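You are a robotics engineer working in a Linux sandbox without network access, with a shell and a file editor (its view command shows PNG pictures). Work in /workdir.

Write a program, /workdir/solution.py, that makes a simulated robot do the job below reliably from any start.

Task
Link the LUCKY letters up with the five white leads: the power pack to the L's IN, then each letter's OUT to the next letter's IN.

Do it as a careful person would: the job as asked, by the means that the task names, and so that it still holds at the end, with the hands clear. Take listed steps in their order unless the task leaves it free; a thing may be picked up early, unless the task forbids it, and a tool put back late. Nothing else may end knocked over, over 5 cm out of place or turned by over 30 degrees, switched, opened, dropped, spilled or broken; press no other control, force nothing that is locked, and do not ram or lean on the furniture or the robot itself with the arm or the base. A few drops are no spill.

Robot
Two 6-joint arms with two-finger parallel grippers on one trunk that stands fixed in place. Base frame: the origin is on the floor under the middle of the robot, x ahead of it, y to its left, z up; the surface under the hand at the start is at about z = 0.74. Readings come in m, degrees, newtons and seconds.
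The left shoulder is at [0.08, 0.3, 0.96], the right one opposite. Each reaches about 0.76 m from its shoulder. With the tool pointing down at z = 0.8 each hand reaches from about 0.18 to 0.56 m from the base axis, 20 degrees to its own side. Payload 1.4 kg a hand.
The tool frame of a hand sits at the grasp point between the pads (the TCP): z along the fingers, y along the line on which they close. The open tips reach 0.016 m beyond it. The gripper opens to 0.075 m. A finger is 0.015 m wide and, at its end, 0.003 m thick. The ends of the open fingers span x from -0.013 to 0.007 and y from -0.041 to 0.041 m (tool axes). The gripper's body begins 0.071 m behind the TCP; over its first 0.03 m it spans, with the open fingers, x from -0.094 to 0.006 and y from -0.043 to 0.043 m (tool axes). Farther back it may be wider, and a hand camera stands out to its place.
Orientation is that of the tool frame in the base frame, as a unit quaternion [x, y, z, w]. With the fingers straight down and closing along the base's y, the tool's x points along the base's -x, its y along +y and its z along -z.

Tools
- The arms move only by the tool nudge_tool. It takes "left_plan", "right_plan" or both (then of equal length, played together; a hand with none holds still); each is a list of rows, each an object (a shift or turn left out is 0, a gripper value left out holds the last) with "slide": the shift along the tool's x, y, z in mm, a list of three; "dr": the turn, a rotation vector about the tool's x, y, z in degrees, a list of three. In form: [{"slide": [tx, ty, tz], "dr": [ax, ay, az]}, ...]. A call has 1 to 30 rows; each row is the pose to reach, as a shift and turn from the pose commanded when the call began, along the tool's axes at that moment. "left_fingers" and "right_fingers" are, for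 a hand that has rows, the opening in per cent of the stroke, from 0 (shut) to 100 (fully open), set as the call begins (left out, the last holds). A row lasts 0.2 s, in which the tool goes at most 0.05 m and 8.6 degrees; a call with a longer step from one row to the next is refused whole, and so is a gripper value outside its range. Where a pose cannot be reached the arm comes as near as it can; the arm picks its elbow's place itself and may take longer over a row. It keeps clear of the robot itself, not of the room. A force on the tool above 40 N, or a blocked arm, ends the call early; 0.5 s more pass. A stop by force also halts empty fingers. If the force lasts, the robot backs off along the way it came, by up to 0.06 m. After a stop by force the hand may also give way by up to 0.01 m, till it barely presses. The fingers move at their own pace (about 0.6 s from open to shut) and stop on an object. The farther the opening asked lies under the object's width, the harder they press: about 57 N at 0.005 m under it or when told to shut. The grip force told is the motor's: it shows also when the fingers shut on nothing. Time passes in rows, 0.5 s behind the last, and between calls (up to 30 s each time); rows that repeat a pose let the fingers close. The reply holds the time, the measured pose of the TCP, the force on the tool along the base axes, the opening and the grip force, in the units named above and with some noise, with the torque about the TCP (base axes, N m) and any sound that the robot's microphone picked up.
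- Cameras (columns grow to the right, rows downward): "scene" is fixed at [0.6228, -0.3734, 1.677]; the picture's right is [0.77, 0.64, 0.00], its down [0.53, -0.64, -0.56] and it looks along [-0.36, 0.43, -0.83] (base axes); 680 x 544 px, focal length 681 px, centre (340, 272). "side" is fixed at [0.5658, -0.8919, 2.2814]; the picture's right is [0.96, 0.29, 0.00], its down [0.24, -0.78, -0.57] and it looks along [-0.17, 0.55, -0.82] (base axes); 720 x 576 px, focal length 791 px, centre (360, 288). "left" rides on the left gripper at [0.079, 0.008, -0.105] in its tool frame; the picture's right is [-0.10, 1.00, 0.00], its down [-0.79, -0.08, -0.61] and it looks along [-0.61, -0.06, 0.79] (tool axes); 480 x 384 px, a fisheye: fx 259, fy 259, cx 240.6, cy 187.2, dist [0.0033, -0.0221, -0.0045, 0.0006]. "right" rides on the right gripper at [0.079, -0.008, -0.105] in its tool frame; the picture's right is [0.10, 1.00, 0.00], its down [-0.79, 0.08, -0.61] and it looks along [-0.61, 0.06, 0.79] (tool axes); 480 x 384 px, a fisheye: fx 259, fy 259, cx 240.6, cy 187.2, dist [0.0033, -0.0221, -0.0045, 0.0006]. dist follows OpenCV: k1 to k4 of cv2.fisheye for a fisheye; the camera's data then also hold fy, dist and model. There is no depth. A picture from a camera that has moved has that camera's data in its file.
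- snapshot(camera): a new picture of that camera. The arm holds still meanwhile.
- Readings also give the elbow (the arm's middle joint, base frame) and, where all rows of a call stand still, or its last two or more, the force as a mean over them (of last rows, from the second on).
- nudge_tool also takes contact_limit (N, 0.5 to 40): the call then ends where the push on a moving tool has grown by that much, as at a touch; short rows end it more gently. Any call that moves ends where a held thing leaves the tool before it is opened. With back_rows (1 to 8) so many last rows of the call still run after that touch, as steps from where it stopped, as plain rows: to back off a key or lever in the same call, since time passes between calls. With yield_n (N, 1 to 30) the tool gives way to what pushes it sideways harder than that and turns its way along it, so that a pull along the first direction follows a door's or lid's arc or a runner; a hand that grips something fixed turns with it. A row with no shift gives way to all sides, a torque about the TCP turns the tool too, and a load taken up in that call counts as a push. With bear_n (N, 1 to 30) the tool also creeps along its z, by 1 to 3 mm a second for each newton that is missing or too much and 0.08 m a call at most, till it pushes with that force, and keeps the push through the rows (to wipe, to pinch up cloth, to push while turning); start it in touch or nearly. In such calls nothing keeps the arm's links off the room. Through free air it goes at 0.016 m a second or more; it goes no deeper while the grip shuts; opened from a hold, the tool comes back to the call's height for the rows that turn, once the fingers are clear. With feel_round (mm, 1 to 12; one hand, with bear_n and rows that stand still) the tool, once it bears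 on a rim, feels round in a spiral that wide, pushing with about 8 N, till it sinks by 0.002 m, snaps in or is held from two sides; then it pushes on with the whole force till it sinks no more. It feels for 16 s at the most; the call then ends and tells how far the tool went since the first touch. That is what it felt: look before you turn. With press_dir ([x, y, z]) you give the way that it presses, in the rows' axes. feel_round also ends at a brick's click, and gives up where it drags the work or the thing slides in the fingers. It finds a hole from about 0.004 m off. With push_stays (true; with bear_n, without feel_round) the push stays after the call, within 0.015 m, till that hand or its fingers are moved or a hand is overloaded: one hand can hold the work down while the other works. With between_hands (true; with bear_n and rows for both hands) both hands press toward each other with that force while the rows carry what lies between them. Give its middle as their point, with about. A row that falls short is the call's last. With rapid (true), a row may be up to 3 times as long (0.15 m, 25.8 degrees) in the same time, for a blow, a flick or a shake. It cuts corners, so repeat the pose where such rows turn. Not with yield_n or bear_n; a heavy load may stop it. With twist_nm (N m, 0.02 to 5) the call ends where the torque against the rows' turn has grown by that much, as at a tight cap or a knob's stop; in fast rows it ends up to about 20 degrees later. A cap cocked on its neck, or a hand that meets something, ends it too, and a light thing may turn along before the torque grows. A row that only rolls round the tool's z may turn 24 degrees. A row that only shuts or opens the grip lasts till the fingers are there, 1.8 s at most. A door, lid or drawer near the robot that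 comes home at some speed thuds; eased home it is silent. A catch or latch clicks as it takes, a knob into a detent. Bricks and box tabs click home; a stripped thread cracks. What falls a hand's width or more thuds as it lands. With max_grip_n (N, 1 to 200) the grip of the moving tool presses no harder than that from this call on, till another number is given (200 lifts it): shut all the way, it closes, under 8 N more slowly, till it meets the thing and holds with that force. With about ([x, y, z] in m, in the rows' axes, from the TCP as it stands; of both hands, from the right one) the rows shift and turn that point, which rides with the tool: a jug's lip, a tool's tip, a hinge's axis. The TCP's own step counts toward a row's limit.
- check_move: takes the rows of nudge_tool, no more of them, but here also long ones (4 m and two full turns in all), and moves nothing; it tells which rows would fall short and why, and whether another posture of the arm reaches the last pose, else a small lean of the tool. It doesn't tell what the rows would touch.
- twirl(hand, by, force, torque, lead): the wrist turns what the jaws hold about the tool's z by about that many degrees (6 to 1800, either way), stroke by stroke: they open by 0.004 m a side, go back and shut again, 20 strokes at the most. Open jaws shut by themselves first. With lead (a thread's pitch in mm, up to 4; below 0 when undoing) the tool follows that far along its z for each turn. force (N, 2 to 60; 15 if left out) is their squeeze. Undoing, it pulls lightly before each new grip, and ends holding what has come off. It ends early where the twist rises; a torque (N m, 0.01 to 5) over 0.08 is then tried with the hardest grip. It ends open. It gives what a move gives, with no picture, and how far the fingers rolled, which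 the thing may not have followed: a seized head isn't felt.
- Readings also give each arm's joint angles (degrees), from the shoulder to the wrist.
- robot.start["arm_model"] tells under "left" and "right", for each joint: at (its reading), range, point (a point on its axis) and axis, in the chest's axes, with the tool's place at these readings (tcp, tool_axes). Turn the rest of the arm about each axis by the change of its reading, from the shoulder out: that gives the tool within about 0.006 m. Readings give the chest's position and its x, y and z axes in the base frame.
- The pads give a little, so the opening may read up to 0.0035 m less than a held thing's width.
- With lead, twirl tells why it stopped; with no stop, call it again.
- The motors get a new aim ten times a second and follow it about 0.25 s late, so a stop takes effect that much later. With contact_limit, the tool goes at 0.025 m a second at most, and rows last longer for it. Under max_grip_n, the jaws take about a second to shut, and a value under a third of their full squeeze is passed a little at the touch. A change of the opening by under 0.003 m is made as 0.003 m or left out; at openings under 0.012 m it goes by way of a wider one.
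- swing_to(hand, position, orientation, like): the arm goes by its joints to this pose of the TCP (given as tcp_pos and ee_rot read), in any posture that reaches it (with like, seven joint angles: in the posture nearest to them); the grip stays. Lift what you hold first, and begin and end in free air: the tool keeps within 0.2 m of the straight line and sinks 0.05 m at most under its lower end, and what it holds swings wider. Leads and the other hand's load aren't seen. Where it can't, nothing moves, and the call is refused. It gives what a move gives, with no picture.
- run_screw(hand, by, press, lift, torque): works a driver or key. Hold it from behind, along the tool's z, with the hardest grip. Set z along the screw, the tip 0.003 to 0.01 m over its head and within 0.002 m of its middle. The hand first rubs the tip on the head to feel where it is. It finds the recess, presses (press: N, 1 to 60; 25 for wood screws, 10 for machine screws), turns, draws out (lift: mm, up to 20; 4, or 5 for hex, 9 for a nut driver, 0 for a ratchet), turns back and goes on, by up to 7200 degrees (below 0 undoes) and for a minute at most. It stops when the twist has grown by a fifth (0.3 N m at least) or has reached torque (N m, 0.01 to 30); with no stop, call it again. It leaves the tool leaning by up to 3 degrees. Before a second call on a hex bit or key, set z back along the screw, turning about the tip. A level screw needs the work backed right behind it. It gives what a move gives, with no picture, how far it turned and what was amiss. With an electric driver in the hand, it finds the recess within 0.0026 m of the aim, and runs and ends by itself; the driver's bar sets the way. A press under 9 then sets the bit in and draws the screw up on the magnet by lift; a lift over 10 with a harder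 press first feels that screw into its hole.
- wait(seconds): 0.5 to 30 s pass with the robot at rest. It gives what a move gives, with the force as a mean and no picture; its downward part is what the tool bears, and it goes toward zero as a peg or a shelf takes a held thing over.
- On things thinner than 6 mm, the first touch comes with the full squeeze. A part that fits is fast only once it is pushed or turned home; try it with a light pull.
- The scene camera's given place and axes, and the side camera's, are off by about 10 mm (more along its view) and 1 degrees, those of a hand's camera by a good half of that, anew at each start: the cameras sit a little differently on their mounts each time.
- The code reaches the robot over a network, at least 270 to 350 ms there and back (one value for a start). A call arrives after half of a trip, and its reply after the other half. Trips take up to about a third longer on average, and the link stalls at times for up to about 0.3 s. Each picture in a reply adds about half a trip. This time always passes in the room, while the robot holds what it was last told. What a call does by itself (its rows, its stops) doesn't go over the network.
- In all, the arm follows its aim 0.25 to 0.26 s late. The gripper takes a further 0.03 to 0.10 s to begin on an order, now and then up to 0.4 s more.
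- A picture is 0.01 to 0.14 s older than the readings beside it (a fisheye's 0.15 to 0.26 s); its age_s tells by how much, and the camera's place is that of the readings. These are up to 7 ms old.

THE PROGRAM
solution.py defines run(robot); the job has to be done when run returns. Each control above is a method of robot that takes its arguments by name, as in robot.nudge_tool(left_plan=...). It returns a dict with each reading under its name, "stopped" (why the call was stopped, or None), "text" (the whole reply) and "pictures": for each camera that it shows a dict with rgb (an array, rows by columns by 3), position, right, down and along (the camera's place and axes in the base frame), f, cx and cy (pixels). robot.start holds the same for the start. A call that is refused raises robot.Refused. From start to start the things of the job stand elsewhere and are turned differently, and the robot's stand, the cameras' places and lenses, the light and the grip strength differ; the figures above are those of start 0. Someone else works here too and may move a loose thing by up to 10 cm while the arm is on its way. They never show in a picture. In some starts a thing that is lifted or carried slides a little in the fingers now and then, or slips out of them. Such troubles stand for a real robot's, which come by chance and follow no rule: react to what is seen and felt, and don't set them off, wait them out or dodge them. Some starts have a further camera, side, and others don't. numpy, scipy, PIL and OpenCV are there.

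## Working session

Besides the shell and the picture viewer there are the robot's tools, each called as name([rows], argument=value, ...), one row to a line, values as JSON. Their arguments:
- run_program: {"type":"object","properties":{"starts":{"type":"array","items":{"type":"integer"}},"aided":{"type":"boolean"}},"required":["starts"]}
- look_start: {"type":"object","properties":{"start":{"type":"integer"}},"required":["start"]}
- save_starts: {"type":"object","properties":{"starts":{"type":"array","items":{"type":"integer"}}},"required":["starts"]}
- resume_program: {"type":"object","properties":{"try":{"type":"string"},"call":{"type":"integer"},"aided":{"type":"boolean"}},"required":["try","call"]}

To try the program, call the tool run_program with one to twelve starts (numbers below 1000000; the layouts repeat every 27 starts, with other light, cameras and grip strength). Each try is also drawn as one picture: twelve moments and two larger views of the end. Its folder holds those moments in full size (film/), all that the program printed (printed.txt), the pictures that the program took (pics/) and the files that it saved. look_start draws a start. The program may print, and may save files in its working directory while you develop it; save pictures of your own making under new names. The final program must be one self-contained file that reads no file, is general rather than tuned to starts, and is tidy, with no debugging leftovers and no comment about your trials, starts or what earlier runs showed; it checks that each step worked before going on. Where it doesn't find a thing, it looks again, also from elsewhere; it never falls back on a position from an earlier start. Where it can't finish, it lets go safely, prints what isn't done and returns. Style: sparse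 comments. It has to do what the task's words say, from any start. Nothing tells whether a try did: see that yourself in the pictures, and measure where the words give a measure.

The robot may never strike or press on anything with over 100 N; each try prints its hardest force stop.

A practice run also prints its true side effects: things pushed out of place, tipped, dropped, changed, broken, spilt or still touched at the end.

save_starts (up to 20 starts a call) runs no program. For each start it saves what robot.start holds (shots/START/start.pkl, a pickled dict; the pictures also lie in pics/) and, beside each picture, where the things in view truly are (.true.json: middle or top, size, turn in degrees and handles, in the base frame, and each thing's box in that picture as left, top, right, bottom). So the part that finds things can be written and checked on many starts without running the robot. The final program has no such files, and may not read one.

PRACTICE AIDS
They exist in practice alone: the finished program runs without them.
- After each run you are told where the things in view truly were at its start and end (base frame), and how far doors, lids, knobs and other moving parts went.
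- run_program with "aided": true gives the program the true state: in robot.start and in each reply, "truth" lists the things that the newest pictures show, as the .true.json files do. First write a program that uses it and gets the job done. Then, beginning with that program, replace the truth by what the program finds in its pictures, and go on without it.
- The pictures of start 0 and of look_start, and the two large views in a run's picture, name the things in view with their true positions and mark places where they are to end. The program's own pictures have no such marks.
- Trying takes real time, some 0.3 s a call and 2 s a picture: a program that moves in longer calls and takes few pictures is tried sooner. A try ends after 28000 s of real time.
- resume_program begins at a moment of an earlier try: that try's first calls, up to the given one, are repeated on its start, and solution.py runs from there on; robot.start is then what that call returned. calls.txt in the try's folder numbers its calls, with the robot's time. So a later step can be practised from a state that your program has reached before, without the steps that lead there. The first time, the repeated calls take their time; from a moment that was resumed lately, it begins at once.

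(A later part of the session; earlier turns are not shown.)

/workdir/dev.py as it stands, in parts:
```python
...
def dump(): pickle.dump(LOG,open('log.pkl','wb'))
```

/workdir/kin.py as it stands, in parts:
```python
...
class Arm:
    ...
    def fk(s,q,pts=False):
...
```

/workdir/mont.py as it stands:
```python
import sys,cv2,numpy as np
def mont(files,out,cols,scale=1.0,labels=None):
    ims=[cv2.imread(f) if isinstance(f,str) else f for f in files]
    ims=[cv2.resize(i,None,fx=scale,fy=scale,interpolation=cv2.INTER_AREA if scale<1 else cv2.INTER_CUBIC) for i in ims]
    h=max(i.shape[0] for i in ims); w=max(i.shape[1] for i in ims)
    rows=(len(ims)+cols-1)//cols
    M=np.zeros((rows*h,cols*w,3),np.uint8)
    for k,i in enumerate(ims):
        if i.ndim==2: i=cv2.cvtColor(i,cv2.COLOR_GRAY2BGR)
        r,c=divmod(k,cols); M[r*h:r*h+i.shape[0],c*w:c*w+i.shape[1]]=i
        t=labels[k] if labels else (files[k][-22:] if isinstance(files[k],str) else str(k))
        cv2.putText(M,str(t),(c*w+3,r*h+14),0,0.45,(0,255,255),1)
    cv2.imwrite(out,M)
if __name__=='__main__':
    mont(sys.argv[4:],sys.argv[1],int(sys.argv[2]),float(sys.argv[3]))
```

View /workdir/v/a.png

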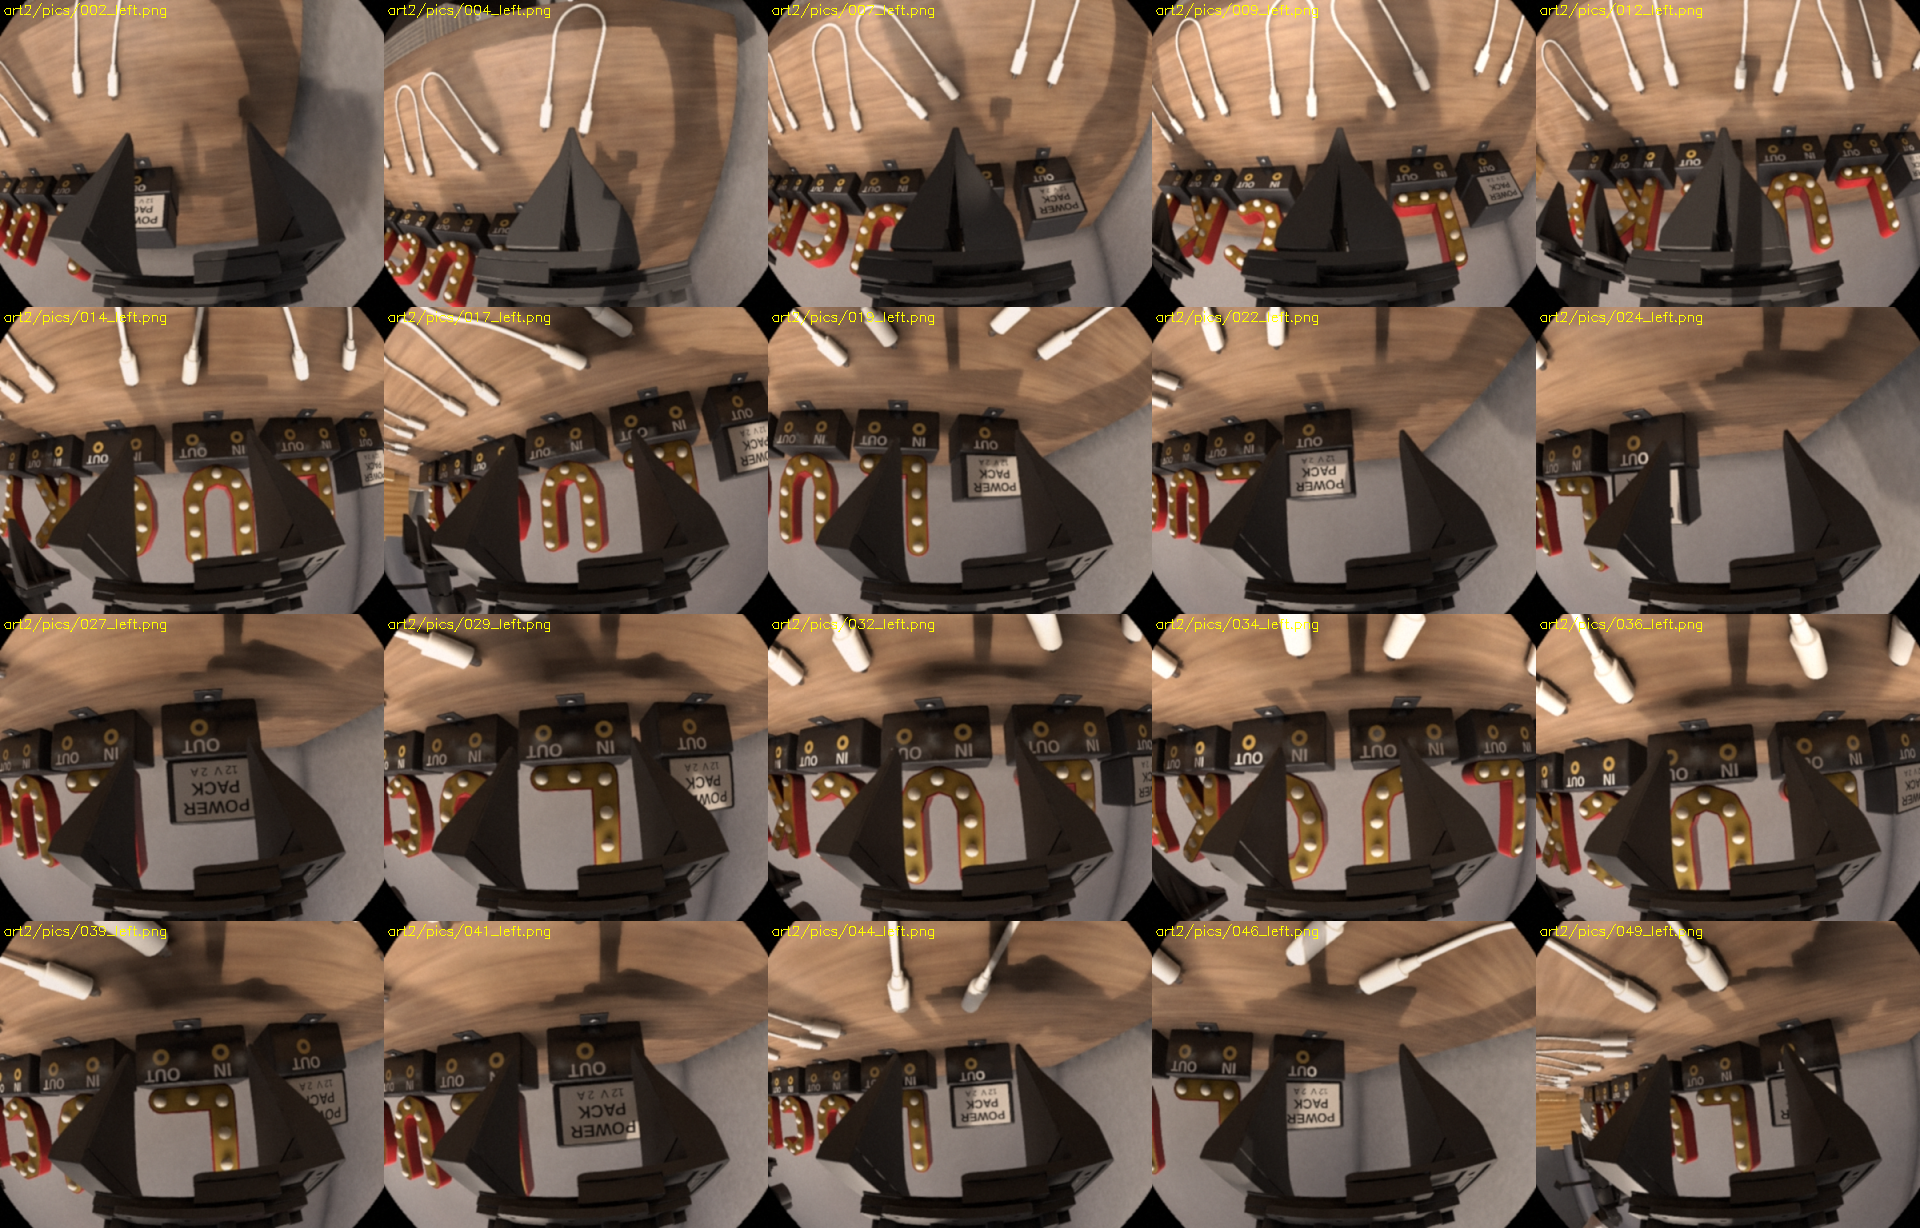

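```bash
cd /workdir; cat > cam.py <<'E'
import numpy as np,cv2
from scipy import ndimage as ndi
from scipy.spatial.transform import Rotation as Rot
class Cam:
    def __init__(s,p,pos=None,R=None):
        s.p=p; s.rgb=p['rgb']
        s.pos=np.array(p['position'],float) if pos is None else pos
        s.R=Rot.from_matrix(np.array([p['right'],p['down'],p['along']]).T).as_matrix() if R is None else R
    def pix(s,q):
        p=s.p;r=np.hypot(q[...,0],q[...,1]); th=np.arctan2(r,q[...,2]); k=p['dist']
        t2=np.minimum(th,1.35)**2; td=th*(1+t2*(k[0]+t2*(k[1]+t2*(k[2]+t2*k[3])))); f=td/np.maximum(r,1e-12)
        return np.stack([p['f']*f*q[...,0]+p['cx'],p['fy']*f*q[...,1]+p['cy']],-1)
    def project(s,P): return s.pix((np.asarray(P,float)-s.pos)@s.R)
    def dirs(s,uv):
        p=s.p;uv=np.asarray(uv,float);x=(uv[...,0]-p['cx'])/p['f'];y=(uv[...,1]-p['cy'])/p['fy'];td=np.hypot(x,y);th=td.copy();k=p['dist']
        for _ in range(8):
            t2=np.minimum(th,1.35)**2; th=td/(1+t2*(k[0]+t2*(k[1]+t2*(k[2]+t2*k[3]))))
        f=np.sin(th)/np.maximum(td,1e-12)
        return np.stack([x*f,y*f,np.cos(th)],-1)
    def rays(s,uv): return s.dirs(uv)@s.R.T
    def hit(s,uv,axis,val):
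        d=s.rays(uv); return s.pos+d*((val-s.pos[axis])/d[...,axis])[...,None]
    def sample(s,img,P,interp=cv2.INTER_LINEAR):
        uv=s.project(P).astype(np.float32); return cv2.remap(img,uv[...,0],uv[...,1],interp)
def gold(rgb):
    a=rgb.astype(np.float32); return (a[...,0]+a[...,1])/2-0.8*a[...,2]
def annulus(ro,ri,half,blur):
    y,x=np.mgrid[-half:half+1,-half:half+1]; r=np.hypot(x,y)
    t=(np.clip(ro-r+.5,0,1)*np.clip(r-ri+.5,0,1)).astype(np.float32)
    return cv2.GaussianBlur(t,(0,0),blur)
def rings_on(c,x0,res=0.0005,yr=(-0.6,0.6),zr=(0.72,0.80),thr=0.8):
    ys=np.arange(*yr,res);zs=np.arange(*zr,res);Z,Y=np.meshgrid(zs,ys,indexing='ij')
    im=c.sample(gold(c.rgb),np.stack([np.full_like(Y,x0),Y,Z],-1),cv2.INTER_CUBIC)
    half=int(0.0085/res);T=annulus(0.006/res,0.0028/res,half,0.0009/res)
    m=cv2.matchTemplate(im,T,cv2.TM_CCOEFF_NORMED)
    out=[]
    for i,j in zip(*np.nonzero((m==ndi.maximum_filter(m,21))&(m>thr))):
        if 0<i<m.shape[0]-1 and 0<j<m.shape[1]-1:
            di=(m[i-1,j]-m[i+1,j])/(2*(m[i-1,j]-2*m[i,j]+m[i+1,j])-1e-9);dj=(m[i,j-1]-m[i,j+1])/(2*(m[i,j-1]-2*m[i,j]+m[i,j+1])-1e-9)
            P=np.array([x0,yr[0]+(j+dj+half)*res,zr[0]+(i+di+half)*res]); out.append((P,c.project(P),m[i,j]))
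    return out,im
E
cat > t1.py <<'E'
import pickle
from cam import *
from mont import mont
np.set_printoptions(suppress=True,linewidth=200,precision=1)
ims=[]
for s,x0 in((0,.48),(1,.53)):
    L=pickle.load(open(f'runs/006_start{s}/log.pkl','rb'))
    for e in L:
        if e['tag']=='snap' and e['cam']=='left':
            c=Cam(e['r']['pictures']['left']); o,im=rings_on(c,x0,thr=0.7)
            print(s,c.pos*1000,' '.join(f'{P[1]*1000:.0f},{P[2]*1000:.0f}({m:.2f})' for P,uv,m in sorted(o,key=lambda a:-a[0][1])))
E
python3 t1.py
```

```text
0 [254.1 309.5 984.3] 227,786(0.76) 215,770(0.71) 207,787(0.70) 27,785(0.81) -23,788(0.81)
0 [ 248.6  210.6 1002.5] 380,759(0.83) 18,774(0.76) -34,778(0.77) -100,785(0.78) -148,789(0.83)
0 [247.6 112.5 988.6] 517,758(0.96) 517,765(0.96) 517,768(0.96) 513,767(0.96) 511,766(0.96) 511,763(0.96) 511,767(0.96) 506,776(0.96) 504,771(0.96) 231,762(0.77) -32,787(0.74) -44,771(0.71) -114,778(0.74) -165,783(0.77) -231,789(0.78)
0 [250.4  11.8 989.1] 246,748(0.76) 104,761(0.80) -160,787(0.74) -242,777(0.73)
0 [232.1 -90.2 976.2] 260,736(0.72) 167,746(0.70) 113,750(0.74) -27,764(0.75)
0 [234.9 -40.5 864.4] 334,730(0.72) 334,730(0.72) 245,753(0.76) 104,766(0.77) -32,777(0.74)
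0 [244.7 100.1 868.3] 233,766(0.80) 97,776(0.79) -35,787(0.80) -247,786(0.72)
0 [240.2 112.8 867.7] 377,762(0.78) 227,774(0.81)
0 [235.9 256.7 868. ] 367,777(0.74) 223,786(0.77) 12,783(0.70) -41,786(0.75) -110,790(0.77)
0 [286.9 307.  815.8] 
0 [292.  211.  816.3] 474,738(0.72) 474,737(0.72) 373,773(0.76) 224,782(0.72) 92,790(0.74)
0 [291.1 110.8 816.8] 231,773(0.74) 95,783(0.75)
0 [290.7   9.5 818.4] 275,751(0.96) 274,744(0.84) 266,752(0.84) 102,773(0.73)
0 [290.6 -70.5 821. ] 112,765(0.75)
0 [292.   10.1 807.8] 288,778(1.00) 288,758(0.85) 287,778(1.00) 287,779(1.00) 287,764(0.85) 286,779(1.00) 283,781(1.00) 283,778(1.00) 282,758(0.85) 282,764(0.85) 282,758(0.85) 281,781(1.00) 281,781(1.00) 281,781(1.00) 281,782(1.00) 279,782(1.00) 279,780(1.00) 279,781(1.00) 279,781(1.00) 278,783(1.00) 276,782(1.00) 276,788(1.00) 273,786(1.00) 273,787(1.00) 272,788(1.00) 272,780(1.00) 272,784(1.00) 269,780(1.00) 269,782(1.00) 269,786(1.00) 259,787(1.00) 243,764(0.71) 104,775(0.73)
0 [290.6 109.4 809.3] 389,729(0.76) 233,774(0.73) 98,784(0.72)
0 [289.6 208.8 811.7] 482,742(0.96) 482,742(0.96) 482,740(0.96) 480,743(0.96) 480,785(1.00) 472,785(0.85) 465,785(1.00) 464,785(1.00) 374,774(0.75) 183,783(0.70)
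0 [200.5 210.8 814.2] 369,774(0.83) 223,784(0.77)
0 [243.4 144.3 816.8] 224,780(0.75)
0 [249.7 271.4 812.5] 
0 [247.1 308.7 984.8] 359,775(0.70) 229,784(0.74) 218,769(0.74) 29,783(0.80) -20,787(0.82)
1 [254.3 308.8 982.8] 263,773(0.80) 11,780(0.81) -55,781(0.80) -105,783(0.80) -171,784(0.77) -220,785(0.78)
1 [ 250.3  211.  1001.5] -3,773(0.79) -71,775(0.79) -123,777(0.80) -191,780(0.78) -241,782(0.79) -308,785(0.76) -405,781(0.87) -406,773(0.85)
1 [249.  112.2 989.1] 267,775(0.80) 254,760(0.73) -9,774(0.80) -78,777(0.79) -131,780(0.82) -199,784(0.79) -250,786(0.80) -317,790(0.79) -509,768(0.90)
1 [251.   11.2 989.5] 270,766(0.84) 258,750(0.72) 127,774(0.76) 115,758(0.71) -126,789(0.70) -138,773(0.79) -208,777(0.79) -261,781(0.80) -329,785(0.79)
1 [234.5 -88.8 976. ] 381,735(1.00) 379,737(1.00) 379,743(0.96) 379,735(1.00) 379,735(1.00) 372,743(0.84) 372,742(0.84) 372,743(0.84) 366,750(0.84) 365,751(0.84) 260,742(0.73) 172,749(0.70) 128,768(0.74) -2,777(0.73) -14,762(0.73) -212,775(0.77) -265,779(0.77) -335,784(0.79)
1 [235.7 -40.6 864.7] 385,735(0.96) 384,730(0.96) 383,736(0.96) 382,735(0.96) 382,743(0.96) 381,743(0.96) 378,743(0.96) 367,758(1.00) 366,770(0.76) 270,768(0.75) 127,778(0.80) -2,786(0.78) -211,784(0.73) -265,788(0.77)
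1 [244.7  98.6 866.5] 265,779(0.80) 125,787(0.80) -11,780(0.76) -81,784(0.77)
1 [240.8 112.8 867.5] 270,784(0.78) 173,773(0.71) 49,780(0.72) -5,783(0.76) -74,787(0.77) -126,790(0.77)
1 [234.6 257.7 870.1] 259,779(0.72) 55,786(0.80) 3,788(0.82) -65,790(0.81)
1 [286.5 307.3 816.2] 180,780(0.71) 127,782(0.76) 58,783(0.78) 6,784(0.79) -62,785(0.79)
1 [290.  211.5 817.4] 512,777(0.96) 49,783(0.72) -4,785(0.74) -73,787(0.77) -126,789(0.78)
1 [290.7 112.1 817.9] 430,740(0.84) 268,783(0.78) 128,790(0.78) -80,785(0.73) -133,788(0.77)
1 [291.2  11.4 818.7] 270,773(0.78) 128,782(0.79) 0,790(0.72) -208,787(0.73) -261,790(0.75)
1 [292.  -71.8 822.2] -79,732(0.74) -264,786(0.71) -334,791(0.74)
1 [289.8   9.1 806.8] 349,741(0.87) 272,775(0.80) 130,784(0.80) -135,784(0.70) -204,789(0.73)
1 [290.5 107.8 807.9] 446,732(1.00) 270,783(0.79) 130,791(0.76) -76,786(0.75) -128,789(0.78)
1 [288.2 207.6 811.2] 51,784(0.73) -2,786(0.77) -70,789(0.78) -122,791(0.80)
1 [197.6 210.6 813.4] 172,781(0.71) -6,789(0.77)
1 [243.1 144.5 816.9] 271,788(0.78)
1 [250.3 271.2 812.1] 119,783(0.75) 49,786(0.77)
1 [249.7 307.7 985. ] 265,772(0.82) 13,779(0.82) -53,781(0.79) -102,782(0.80) -167,784(0.77) -215,784(0.78) -304,777(0.85)
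```

```bash
cd /workdir; cat > t1.py <<'E'
import pickle
from cam import *
from mont import mont
ims=[]
for s,x0 in((0,.48),(1,.53),(2,.48)):
    L=[e for e in pickle.load(open(f'runs/006_start{s}/log.pkl','rb')) if e['tag']=='snap']
    for k in(2,7,11,32):
        e=L[k];c=Cam(e['r']['pictures'][e['cam']])
        res=.0004;ys=np.arange(0.4,-0.3,-res);zs=np.arange(0.82,0.735,-res);Z,Y=np.meshgrid(zs,ys,indexing='ij')
        ims.append(c.sample(np.ascontiguousarray(c.rgb[...,::-1]),np.stack([np.full_like(Y,x0),Y,Z],-1),cv2.INTER_CUBIC))
mont(ims,'v/a.png',1,0.8)
E
python3 t1.py
```

```text
(no output)
```

View /workdir/v/a.png

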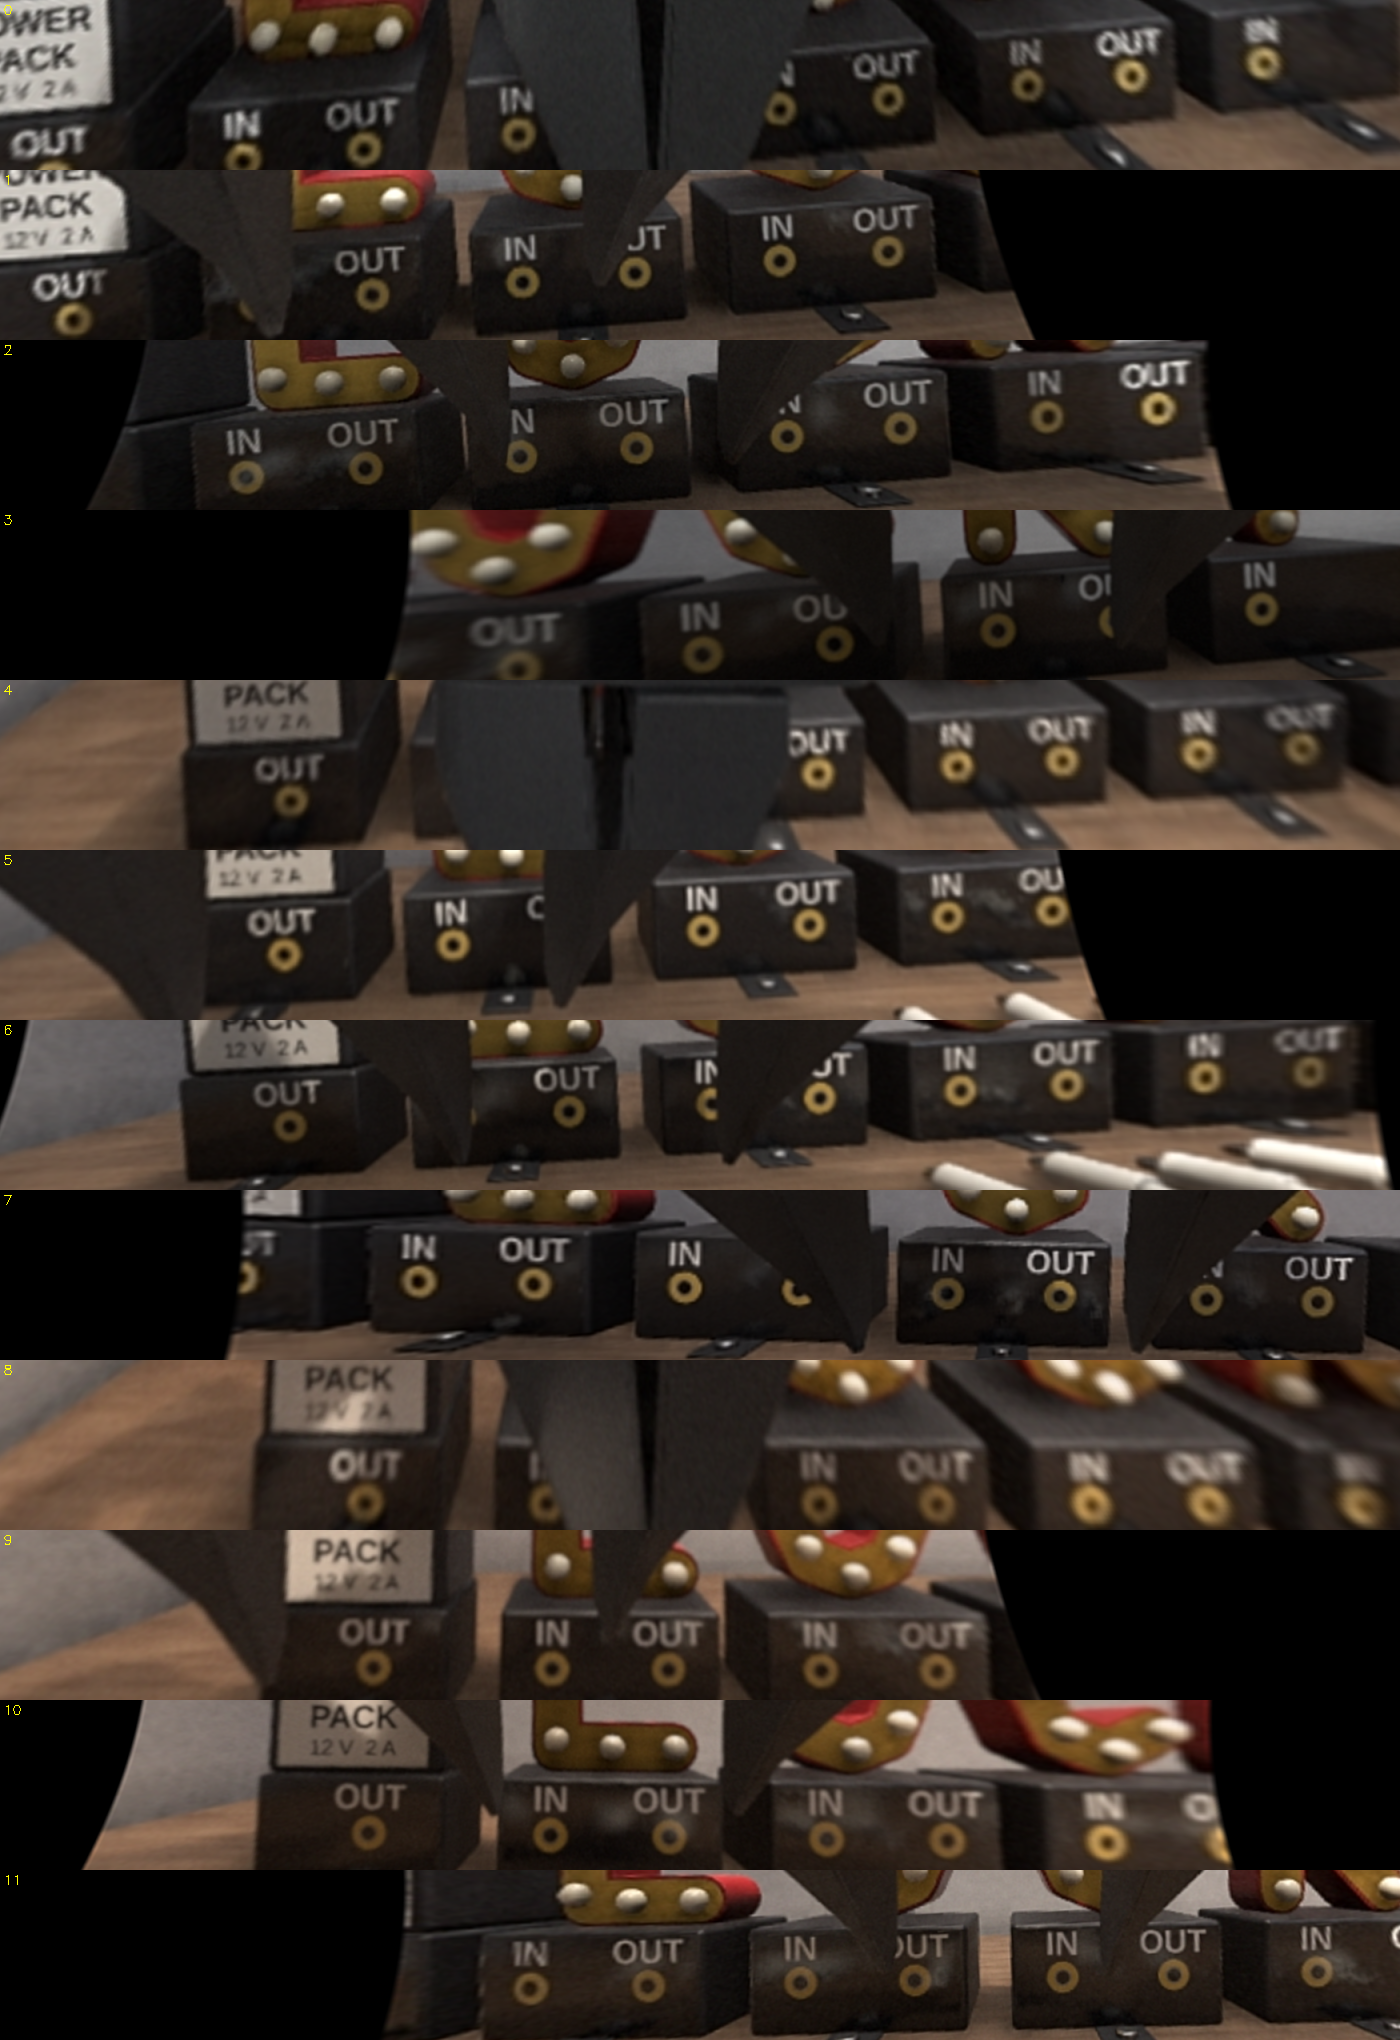

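```bash
cd /workdir; python3 - <<'E'
import re
s=open('cam.py').read()
s=s.replace("half=int(0.0085/res);T=annulus(0.006/res,0.0028/res,half,0.0009/res)","im=im+np.random.default_rng(0).normal(0,1,im.shape).astype(np.float32);half=int(0.010/res);T=annulus(0.0072/res,0.003/res,half,0.0009/res)").replace("zr=(0.72,0.80)","zr=(0.71,0.83)")
open('cam.py','w').write(s)
E
cat > t1.py <<'E'
import pickle
from cam import *
np.set_printoptions(suppress=True,linewidth=200,precision=1)
D={}
for s,x0 in((0,.48),(1,.53),(2,.48),(3,.53),(7,.48),(9,.53)):
    L=pickle.load(open(f'runs/006_start{s}/log.pkl','rb'));obs=[]
    for k,e in enumerate(L):
        if e['tag']=='snap':
            c=Cam(e['r']['pictures'][e['cam']]); o,im=rings_on(c,x0,thr=0.8)
            obs.append(dict(h=e['cam'],pic={a:b for a,b in c.p.items() if a!='rgb'}|{'rgb':None},r=L[k-1]['r'],cmd=(L[k-1]['p'],L[k-1]['R']),o=o))
            if s==0 and len(obs)%4==1: print(s,c.pos*1000,' '.join(f'{P[1]*1000:.0f},{P[2]*1000:.0f}({m:.2f})' for P,uv,m in sorted(o,key=lambda a:-a[0][1])))
    D[s]=dict(x0=x0,obs=obs,model=L[0]['r']['arm_model'])
pickle.dump(D,open('ringobs.pkl','wb'))
E
python3 t1.py
```

```text
0 [254.1 309.5 984.3] 356,759(0.90) 270,766(0.92) 215,770(0.94) 27,785(0.90) -23,788(0.88) -133,797(0.83)
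0 [232.1 -90.2 976.2] 20,741(0.81) -40,748(0.83) -173,761(0.90) -246,768(0.90)
0 [235.9 256.7 868. ] 354,761(0.88) 267,766(0.89) 211,770(0.90) 83,778(0.94) 12,783(0.93) -41,786(0.92) -110,790(0.91)
0 [290.7   9.5 818.4] -47,768(0.83) -122,774(0.84) -179,778(0.88) -252,785(0.90)
0 [289.6 208.8 811.7] 361,758(0.81) 214,767(0.85) 83,776(0.89) 10,781(0.91) -45,784(0.93)
0 [247.1 308.7 984.8] 359,758(0.89) 273,764(0.88) 218,768(0.94) 29,783(0.91) -20,787(0.89) -83,792(0.80) -130,795(0.85)
0 [249.5 -12.1 989.1] -89,761(0.88) -142,766(0.90) -207,773(0.89)
0 [ 240.8 -110.9  870.1] -151,757(0.81) -225,763(0.88)
0 [ 291.4 -109.4  818.8] -231,771(0.89)
0 [ 289.1 -108.8  811.5] -231,772(0.90)
0 [ 248.7 -271.6  812.9] -150,764(0.83)
```

```bash
cd /workdir; cat > ba1.py <<'E'
import pickle,sys
from cam import *
from kin import Arm
from scipy.optimize import least_squares
np.set_printoptions(suppress=True,linewidth=200,precision=2)
D=pickle.load(open('ringobs.pkl','rb'))
Y0={0:.36,1:.26,2:.21,3:.26,7:.21,9:.26}
base=-np.array([0,.086,.141,.217,.272,.348,.403,.479,.534,.610])
for s,d in D.items():
  for h in('left','right'):
    A=Arm(d['model'][h],np.array([0,0,.96]));O=[o for o in d['obs'] if o['h']==h and o['o']]
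    for o in O:
        q=np.array(o['r'][h+'_joint angles']);o['q']=q;o['c']=Cam(o['pic']);o['pts']=A.fk(q,True)
        ax=[];
        p0,R0=A.fk(q)
        for i in(0,1,3,4,5,6):
            q2=q.copy();q2[i]+=0.01;ax.append(Rot.from_matrix(A.fk(q2)[1]@R0.T).as_rotvec()/np.radians(.01))
        o['ax']=np.array(ax);o['pt']=o['pts'][[0,1,3,4,5,6]];o['uv']=np.array([a[1] for a in o['o']])
    def camof(o,x):
        pos=o['c'].pos+o['c'].R@x[9:12]*1e-3;R=o['c'].R@Rot.from_rotvec(x[6:9],degrees=True).as_matrix()
        for i in range(5,-1,-1):
            r=Rot.from_rotvec(o['ax'][i]*x[i],degrees=True).as_matrix();pos=o['pt'][i]+r@(pos-o['pt'][i]);R=r@R
        return Cam(o['pic'],pos,R)
    def rings(x): return np.stack([d['x0']+x[12]*1e-3+0*base,Y0[s]+base+x[13]*1e-3+x[15:25]*1e-3,0.765+x[14]*1e-3+0*base],-1)
    def res(x,assoc):
        P=rings(x);r=[]
        for o,a in zip(O,assoc): r.append((camof(o,x).project(P[a])-o['uv']).ravel())
        return np.r_[np.concatenate(r),x[:6]/3*.3,x[6:9]/.6*.3,x[9:12]/5*.3,x[15:25]/3*.3]
    x=np.zeros(25)
    for sc in(10,5,2,1,.5):
        P=rings(x);assoc=[np.argmin(np.linalg.norm(camof(o,x).project(P)[None]-o['uv'][:,None],axis=2),1) for o in O]
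        r=least_squares(res,x,args=(assoc,),loss='soft_l1' if sc>2 else 'cauchy',f_scale=sc,max_nfev=15);x=r.x
    e=np.linalg.norm(r.fun[:-22].reshape(-1,2),axis=1)
    print(s,h,len(e),'med %.2f 90%% %.2f'%(np.median(e),np.percentile(e,90)),'dq',x[:6],'mr',x[6:9],'mt',x[9:12],'row',rings(x)[0]*1000,-np.diff(rings(x)[:,1]*1000).round(1))
E
time python3 ba1.py
```

```text
0 left 114 med 0.75 90% 2.27 dq [ 0.86  0.62  0.67  1.37  1.6  -1.8 ] mr [-0.18  0.21  0.12] mt [0.51 1.75 1.55] row [458.32 354.8  761.28] [83.1 53.9 70.5 53.8 72.6 54.2 70.8 54.4 70.9]
0 right 36 med 0.57 90% 1.65 dq [ 0.52 -0.06  0.83  0.79 -0.84  6.19] mr [-0.56 -0.29 -0.14] mt [2.83 8.35 8.79] row [462.8  382.43 766.97] [134.3   6.7  76.   55.   79.2  55.6  70.8  54.5  70.2]
1 left 137 med 0.74 90% 2.20 dq [ 0.12  0.9  -0.02  2.59  0.57 -0.82] mr [ 0.47 -0.41  0.05] mt [-8.54  3.51 -9.14] row [509.35 252.62 763.02] [83.  54.8 70.8 55.1 71.1 54.3 71.1 54.2 70.9]
1 right 145 med 0.67 90% 1.96 dq [0.11 0.44 0.2  1.87 0.59 0.51] mr [ 0.49 -0.02  0.03] mt [11.12  7.46 -2.63] row [511.16 262.25 765.12] [83.  54.2 71.  54.4 71.1 54.3 71.3 54.3 71. ]
2 left 67 med 0.59 90% 3.15 dq [-0.18  1.24 -0.26 -2.99 -0.07 -0.23] mr [-0.53  0.84  0.47] mt [-0.96  0.86 12.05] row [484.43 204.18 759.73] [83.6 53.9 71.5 54.1 70.4 53.5 69.9 54.3 89.8]
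2 right 144 med 0.59 90% 1.65 dq [ 0.36  0.72  0.18 -0.92  0.8   1.49] mr [0.45 0.07 0.38] mt [ 4.76 -0.71  1.88] row [474.55 209.27 762.27] [83.6 54.3 71.2 54.3 71.4 54.2 71.  54.2 71. ]
3 left 143 med 0.70 90% 1.67 dq [-0.49  1.02 -0.24  1.66 -1.17 -2.21] mr [ 0.02 -0.07  0.31] mt [ -5.4    6.07 -10.86] row [514.41 252.54 763.14] [83.  54.8 70.8 55.  71.  54.2 71.2 53.8 71.3]
3 right 154 med 0.68 90% 1.54 dq [ 0.35  0.75  0.15 -1.68  0.76  3.36] mr [-0.29 -0.37  0.03] mt [  9.57  -1.81 -10.91] row [527.41 263.76 759.7 ] [83.2 54.6 71.3 54.6 71.6 54.6 71.4 54.5 70.9]
7 left 82 med 0.56 90% 1.34 dq [ 0.56  0.52  0.77 -2.34  0.82  5.58] mr [0.18 0.39 0.05] mt [ 0.8   1.23 -8.76] row [477.04 199.26 758.46] [83.1 54.3 71.2 54.6 71.2 54.5 71.5 65.1 76. ]
7 right 120 med 0.62 90% 1.74 dq [ 0.11  0.7   0.64  1.17 -0.49  1.52] mr [-0.32 -0.36 -0.25] mt [  6.45   3.16 -10.74] row [460.37 215.61 761.85] [83.3 54.3 71.2 54.4 71.1 54.2 70.8 54.2 70.8]
9 left 147 med 0.73 90% 1.57 dq [ 0.36  0.35 -0.2  -0.61  1.6  -1.5 ] mr [-0.15  0.14  0.24] mt [-2.83  2.94 -2.42] row [527.87 253.62 765.79] [83.1 54.6 70.8 54.9 71.2 54.7 71.5 54.1 71.5]
9 right 143 med 0.57 90% 1.53 dq [ 0.18  0.58  0.37 -1.71 -0.17  1.85] mr [-0.26 -0.46 -0.14] mt [7.53 0.36 4.44] row [525.72 262.29 761.23] [82.2 54.6 71.  54.3 71.2 54.3 71.  54.2 70.8]
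real	0m17.757s
user	0m17.849s
sys	0m0.031s
```

```bash
cd /workdir; cat > id1.py <<'E'
import pickle,sys
from kin import *
np.set_printoptions(suppress=True,linewidth=200,precision=2)
I=[0,1,3,4,5,6]
def jac(A,q):
    p0,R0=A.fk(q);J=[]
    for i in I:
        q2=q.copy();q2[i]+=0.01;p,R=A.fk(q2);J.append(np.r_[p-p0,Rot.from_matrix(R@R0.T).as_rotvec()]/np.radians(.01))
    return np.array(J).T
for s in(0,1,2,3):
  L=pickle.load(open(f'runs/006_start{s}/log.pkl','rb'))
  for h in('left','right'):
    A=Arm(L[0]['r']['arm_model'][h],np.array([0,0,.96]));E=[];T=[];S=[];fe=[];qp=A.at
    for e in L[1:]:
        if e['tag']=='go' and e['h']==h:
            r=e['r'];q=np.array(r[h+'_joint angles']);p,R=A.fk(q);Rr=Rot.from_quat(r[h+'_ee_rot']).as_matrix()
            fe.append(np.r_[(p-r[h+'_tcp_pos'])*1000,Rot.from_matrix(R@Rr.T).as_rotvec(degrees=True)])
            J=jac(A,q);d=np.r_[e['p']-r[h+'_tcp_pos'],Rot.from_matrix(e['R']@Rr.T).as_rotvec()]
            E.append(np.degrees(np.linalg.solve(J,d)));T.append(J.T@np.r_[r[h+'_ft_force'],r[h+'_wrist_torque']]);S.append((q-qp)[I]);qp=q
    E,T,S=map(np.array,(E,T,S))
    print(s,h,'fk',np.abs(fe).max(0))
    for j in range(6):
        a,b=np.polyfit(np.radians(E[:,j]),T[:,j],1);pos=S[:,j]>3;neg=S[:,j]<-3
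        print('   j',j,'K %.1f b %.2f rms %.2f'%(-a,b,np.std(T[:,j]-a*np.radians(E[:,j])-b)),'e+ %.2f+-%.2f e- %.2f+-%.2f'%(E[pos,j].mean(),E[pos,j].std(),E[neg,j].mean(),E[neg,j].std()),'t+ %.2f+-%.2f t- %.2f+-%.2f'%(T[pos,j].mean(),T[pos,j].std(),T[neg,j].mean(),T[neg,j].std())) if s<2 else 0
E
python3 id1.py
```

```text
0 left fk [0.45 0.45 0.38 0.16 0.13 0.12]
   j 0 K 49.0 b 0.02 rms 0.35 e+ 0.19+-0.16 e- -0.14+-0.17 t+ -0.32+-0.35 t- 0.34+-0.11
   j 1 K -16.4 b 0.29 rms 0.50 e+ 0.96+-0.26 e- -1.22+-0.28 t+ 0.52+-0.67 t- -0.01+-0.40
   j 2 K 130.1 b 0.08 rms 0.71 e+ 0.57+-0.34 e- -0.83+-0.25 t+ -1.35+-0.82 t- 2.11+-0.62
   j 3 K -57.0 b 0.20 rms 1.02 e+ 0.73+-0.38 e- -0.49+-0.42 t+ 1.19+-1.02 t- -0.49+-0.91
   j 4 K -11.5 b -0.03 rms 0.19 e+ 0.71+-0.15 e- -0.46+-0.07 t+ 0.11+-0.22 t- -0.12+-0.17
   j 5 K 17.6 b -0.00 rms 0.14 e+ 0.58+-0.12 e- -0.50+-0.11 t+ -0.20+-0.15 t- 0.18+-0.05
0 right fk [0.67 0.51 0.45 0.1  0.17 0.14]
   j 0 K 44.9 b -0.00 rms 0.49 e+ 0.25+-0.24 e- -0.36+-0.21 t+ -0.40+-0.51 t- 0.49+-0.21
   j 1 K -13.1 b 0.31 rms 0.49 e+ 1.11+-0.21 e- -1.11+-0.35 t+ 0.54+-0.51 t- 0.08+-0.53
   j 2 K 117.4 b 0.02 rms 0.69 e+ 0.57+-0.43 e- -0.92+-0.33 t+ -1.32+-0.87 t- 2.06+-0.60
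   j 3 K -50.1 b 0.28 rms 1.05 e+ 0.63+-0.30 e- -0.59+-0.51 t+ 1.13+-1.03 t- -0.44+-0.96
   j 4 K -14.0 b -0.04 rms 0.25 e+ 0.61+-0.16 e- -0.66+-0.15 t+ 0.11+-0.31 t- -0.17+-0.17
   j 5 K 15.5 b -0.02 rms 0.15 e+ 0.56+-0.20 e- -0.63+-0.17 t+ -0.19+-0.16 t- 0.18+-0.08
1 left fk [0.46 0.52 0.44 0.08 0.11 0.13]
   j 0 K 72.4 b 0.07 rms 0.37 e+ 0.27+-0.10 e- -0.28+-0.09 t+ -0.36+-0.42 t- 0.49+-0.25
   j 1 K -3.3 b 0.32 rms 0.51 e+ 1.00+-0.25 e- -1.29+-0.42 t+ 0.44+-0.53 t- 0.26+-0.54
   j 2 K 117.7 b 0.12 rms 0.74 e+ 0.54+-0.38 e- -0.76+-0.30 t+ -1.18+-0.81 t- 1.89+-0.59
   j 3 K -63.3 b 0.35 rms 0.96 e+ 0.54+-0.27 e- -0.58+-0.40 t+ 1.19+-0.99 t- -0.43+-0.90
   j 4 K -10.4 b -0.06 rms 0.25 e+ 0.81+-0.13 e- -0.78+-0.13 t+ 0.08+-0.31 t- -0.17+-0.23
   j 5 K 17.0 b -0.00 rms 0.13 e+ 0.58+-0.19 e- -0.54+-0.16 t+ -0.19+-0.16 t- 0.17+-0.07
1 right fk [0.59 0.5  0.7  0.14 0.17 0.15]
   j 0 K 49.8 b -0.03 rms 0.41 e+ 0.11+-0.14 e- -0.28+-0.13 t+ -0.33+-0.45 t- 0.35+-0.18
   j 1 K -12.7 b 0.39 rms 0.53 e+ 0.95+-0.33 e- -1.21+-0.27 t+ 0.67+-0.69 t- 0.14+-0.42
   j 2 K 117.0 b 0.20 rms 0.83 e+ 0.58+-0.31 e- -0.86+-0.35 t+ -1.18+-0.83 t- 2.11+-0.77
   j 3 K -55.1 b 0.19 rms 1.03 e+ 0.72+-0.39 e- -0.43+-0.46 t+ 1.26+-1.12 t- -0.50+-0.71
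   j 4 K -7.6 b -0.02 rms 0.24 e+ 0.63+-0.14 e- -0.77+-0.17 t+ 0.07+-0.28 t- -0.10+-0.20
   j 5 K 18.4 b -0.03 rms 0.15 e+ 0.46+-0.13 e- -0.54+-0.20 t+ -0.19+-0.18 t- 0.16+-0.07
2 left fk [0.57 0.8  0.75 0.11 0.14 0.13]
2 right fk [0.48 0.57 0.6  0.15 0.11 0.12]
3 left fk [0.72 0.38 0.55 0.1  0.13 0.15]
3 right fk [0.53 0.6  0.44 0.14 0.11 0.17]
```

```bash
cd /workdir; cat > id2.py <<'E'
exec(open('id1.py').read().split('for s in')[0])
rows=[]
for s in(0,1,2,3,7,9):
  L=pickle.load(open(f'runs/006_start{s}/log.pkl','rb'))
  for h in('left','right'):
    A=Arm(L[0]['r']['arm_model'][h],np.array([0,0,.96]));qp=A.at
    for e in L[1:]:
        if e['tag']=='go' and e['h']==h:
            r=e['r'];q=np.array(r[h+'_joint angles']);Rr=Rot.from_quat(r[h+'_ee_rot']).as_matrix()
            J=jac(A,q);d=np.r_[e['p']-r[h+'_tcp_pos'],Rot.from_matrix(e['R']@Rr.T).as_rotvec()]
            rows.append((J,np.linalg.solve(J,d),np.array(r[h+'_ft_force']),np.array(r[h+'_wrist_torque']),(q-qp)[I],Rr));qp=q
E=np.array([r[1] for r in rows]);S=np.array([r[4] for r in rows])
for name,f in dict(plus=lambda r:r[3],minus=lambda r:-r[3],zero=lambda r:0*r[3]).items():
    T=np.array([r[0].T@np.r_[r[2],f(r)] for r in rows]);print(name)
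    for j in range(6):
        a,b=np.polyfit(E[:,j],T[:,j],1);print('  ',j,'K %.1f b %.2f rms %.2f'%(-a,b,np.std(T[:,j]-a*E[:,j]-b)))
# weighted pseudo-inverse hypothesis
def pred(x):
    K=x[:6];w=np.array([1,1,1,x[6],x[6],x[6]]);out=[]
    for J,e,F,M,_,_ in rows:
        A=J.T*w;W=w*np.linalg.solve(A.T@A+x[7]**2*np.eye(6),A.T@(-K*e));out.append(np.r_[W[:3]-F,(W[3:]-M)*5])
    return np.array(out)
r=least_squares(lambda x:pred(x).ravel(),[80,80,80,10,10,10,.2,.05]);print(r.x,pred(r.x).std(0))
for r in rows[:21]: print(np.degrees(r[1]),r[2],r[3],np.sign(r[4]))
E
python3 id2.py
```

```text
plus
   0 K 55.5 b 0.03 rms 0.46
   1 K -13.4 b 0.30 rms 0.50
   2 K 118.5 b 0.01 rms 0.78
   3 K -52.1 b 0.31 rms 1.03
   4 K -10.5 b -0.05 rms 0.24
   5 K 16.5 b -0.01 rms 0.15
minus
   0 K 70.7 b -0.01 rms 0.54
   1 K -17.8 b 0.29 rms 0.53
   2 K 125.2 b -0.02 rms 0.81
   3 K -60.9 b 0.30 rms 1.05
   4 K -22.3 b -0.04 rms 0.25
   5 K 8.9 b -0.00 rms 0.16
zero
   0 K 63.1 b 0.01 rms 0.50
   1 K -15.6 b 0.30 rms 0.51
   2 K 121.9 b -0.01 rms 0.79
   3 K -56.5 b 0.30 rms 1.04
   4 K -16.4 b -0.04 rms 0.24
   5 K 12.7 b -0.01 rms 0.15
[ 84.36  71.64 280.93  15.07  14.15 328.26  -0.04   0.25] [2.06 1.95 1.16 0.38 0.29 0.22]
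[-0.27 -1.32  1.04 -0.63 -0.58  0.41] [5.6 0.5 0.2] [ 0.06  0.04 -0.09] [ 1. -1.  1. -1. -1.  1.]
[-0.05  0.91 -0.61  0.45 -0.52  0.44] [-4.9  2.8 -0.2] [ 0.01 -0.08 -0.05] [ 1.  1. -1.  1. -1.  1.]
[ 0.25  1.13 -0.99 -0.13  0.67  0.48] [-5.   4.  -0.9] [ 0.    0.07 -0.07] [ 1.  1. -1. -1.  1.  1.]
[ 0.21  0.93 -0.48  0.19  0.51  0.66] [-5.8  5.5 -1.3] [-0.06 -0.01 -0.03] [ 1.  1. -1.  1.  1.  1.]
[-0.08  1.21 -0.65  0.25  0.47  0.29] [-6.5 10.9 -2.4] [-0.1   0.01 -0.08] [ 1.  1. -1.  1.  1.  1.]
[ 0.27 -1.4   0.52 -0.59  0.45 -0.54] [ 4.4 -5.5 -1.5] [-0.07  0.07  0.  ] [ 1. -1.  1. -1.  1. -1.]
[-0.13 -1.05  0.68 -0.77 -0.46 -0.39] [ 4.5 -4.8 -1.3] [0.08 0.05 0.07] [-1. -1.  1. -1. -1. -1.]
[-0.34 -1.11  0.48  0.72  0.68  0.62] [ 4.2 -3.2 -2.1] [-0.04  0.   -0.08] [-1. -1.  1.  1.  1.  1.]
[-0.27 -1.39  0.54 -0.09 -0.57 -0.64] [ 4.2 -2.3 -0.5] [0.02 0.08 0.08] [-1. -1.  1. -1. -1. -1.]
[-0.28  0.41 -0.39 -0.81 -0.45 -0.61] [-3.8 -1.4  2.9] [0.01 0.08 0.08] [-1.  1. -1. -1. -1. -1.]
[ 0.4   0.66 -0.46  0.62  0.91  0.65] [-4.4  3.2  2.7] [-0.06 -0.07 -0.12] [ 1.  1. -1.  1.  1.  1.]
[ 0.27  0.79 -0.85  1.08  0.86  0.68] [-6.   3.7  1.2] [-0.07 -0.05 -0.12] [ 1.  1. -1.  1.  1.  1.]
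[ 0.09  1.03 -1.03  1.15  0.81  0.53] [-3.4  5.4  2.5] [-0.07 -0.02 -0.1 ] [ 1.  1. -1.  1.  1.  1.]
[ 0.07  1.34 -1.19  1.12  0.82  0.59] [-4.   5.9  1.5] [-0.06  0.05 -0.07] [ 1.  1. -1.  1.  1.  1.]
[ 0.14 -1.66  0.96 -0.72 -0.52 -0.36] [ 3.7 -4.7 -1.7] [0.07 0.03 0.09] [-1. -1.  1. -1. -1. -1.]
[ 0.06 -1.56  0.79 -0.74 -0.4  -0.4 ] [ 4.4 -3.6 -3.3] [0.06 0.03 0.12] [-1. -1.  1. -1. -1. -1.]
[-0.01 -1.17  0.43 -0.57 -0.34 -0.43] [ 4.4 -2.2 -3.4] [0.03 0.08 0.09] [-1. -1.  1. -1. -1. -1.]
[ 0.4  -0.8   0.55 -0.88  0.68  0.59] [ 4.4 -0.2 -2.8] [ 0.05  0.13 -0.1 ] [ 1. -1.  1. -1.  1.  1.]
[ 0.31  1.07 -0.98  1.16  0.87  0.71] [-2.7  4.   1.9] [-0.08  0.   -0.07] [ 1.  1. -1.  1.  1.  1.]
[-0.12 -0.77 -0.28  0.58 -0.5  -0.65] [-1.1 -1.3 -2.6] [-0.02 -0.07  0.09] [-1. -1.  1. -1. -1. -1.]
[-0.34  0.97 -1.05  0.42  0.58  0.69] [-5.9 -0.2 -1.9] [-0.03 -0.03 -0.07] [-1.  1. -1.  1.  1.  1.]
```

```bash
cd /workdir; cat > id3.py <<'E'
exec(open('id2.py').read().split("for name,f in")[0])
F=np.array([r[2] for r in rows]);M=np.array([r[3] for r in rows])
def fit(name,G,Y):
    A=np.concatenate([G(r)*(-r[1]) for r in rows]);k=np.linalg.lstsq(A,Y.ravel(),rcond=None)[0];print(name,k,(A@k-Y.ravel()).reshape(-1,3).std(0),Y.std(0))
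fit('pinv v',lambda r:np.linalg.pinv(r[0][:3].T),F)
fit('inv v',lambda r:np.linalg.inv(r[0].T)[:3],F)
fit('inv w',lambda r:np.linalg.inv(r[0].T)[3:],M)
fit('pinv w',lambda r:np.linalg.pinv(r[0][3:].T),M)
fit('wrist w',lambda r:np.c_[np.zeros((3,3)),np.linalg.pinv(r[0][3:,3:].T)],M)
fit('arm v',lambda r:np.c_[np.linalg.pinv(r[0][:3,:3].T),np.zeros((3,3))],F)
for lam in(.03,.1,.2):
  for w in(.03,.1,.3):
    def G(r):
        A=r[0].T*np.array([1,1,1,w,w,w]);return np.linalg.solve(A.T@A+lam**2*np.eye(6),A.T)
    fit(f'damp {lam} {w}',lambda r:G(r)[:3],F)
E
python3 id3.py
```

```text
pinv v [ 80.63  14.91 149.51   6.45  22.46 190.96] [2.32 2.18 1.39] [4.51 4.58 2.01]
inv v [24.84 49.52 29.59  5.16 21.64  1.45] [1.33 1.33 0.92] [4.51 4.58 2.01]
inv w [-4.2   1.55 -1.15  2.47  4.12  3.68] [0.03 0.03 0.04] [0.06 0.06 0.08]
pinv w [-1.65  3.57  4.79 14.13  7.8   8.96] [0.03 0.03 0.03] [0.06 0.06 0.08]
wrist w [ 0.   -0.   -0.    3.97  5.96  3.53] [0.03 0.03 0.03] [0.06 0.06 0.08]
arm v [60.86  5.85 91.86  0.    0.    0.  ] [1.87 2.06 1.77] [4.51 4.58 2.01]
damp 0.03 0.03 [ 54.97  28.41 125.04   8.6   40.53  53.38] [2.03 2.03 1.13] [4.51 4.58 2.01]
damp 0.03 0.1 [28.76 45.92 59.06  6.95 27.92  7.06] [1.47 1.55 0.9 ] [4.51 4.58 2.01]
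damp 0.03 0.3 [25.88 50.02 38.24  5.12 22.55  2.31] [1.31 1.34 0.87] [4.51 4.58 2.01]
damp 0.1 0.03 [ 75.15  25.07 174.72   6.11  28.74 188.95] [2.19 2.06 1.22] [4.51 4.58 2.01]
damp 0.1 0.1 [ 61.46  38.47 145.36   9.38  45.08  58.2 ] [2.   2.01 1.08] [4.51 4.58 2.01]
damp 0.1 0.3 [34.68 56.08 84.18  9.37 39.01  9.3 ] [1.63 1.75 0.98] [4.51 4.58 2.01]
damp 0.2 0.03 [ 79.38  50.54 238.89  11.65  14.03 277.66] [2.09 1.97 1.14] [4.51 4.58 2.01]
damp 0.2 0.1 [ 79.17  56.02 231.89   5.26  24.17 151.24] [2.07 1.98 1.13] [4.51 4.58 2.01]
damp 0.2 0.3 [ 66.67  77.46 183.43  17.04  74.32  41.02] [1.9  1.98 1.2 ] [4.51 4.58 2.01]
```

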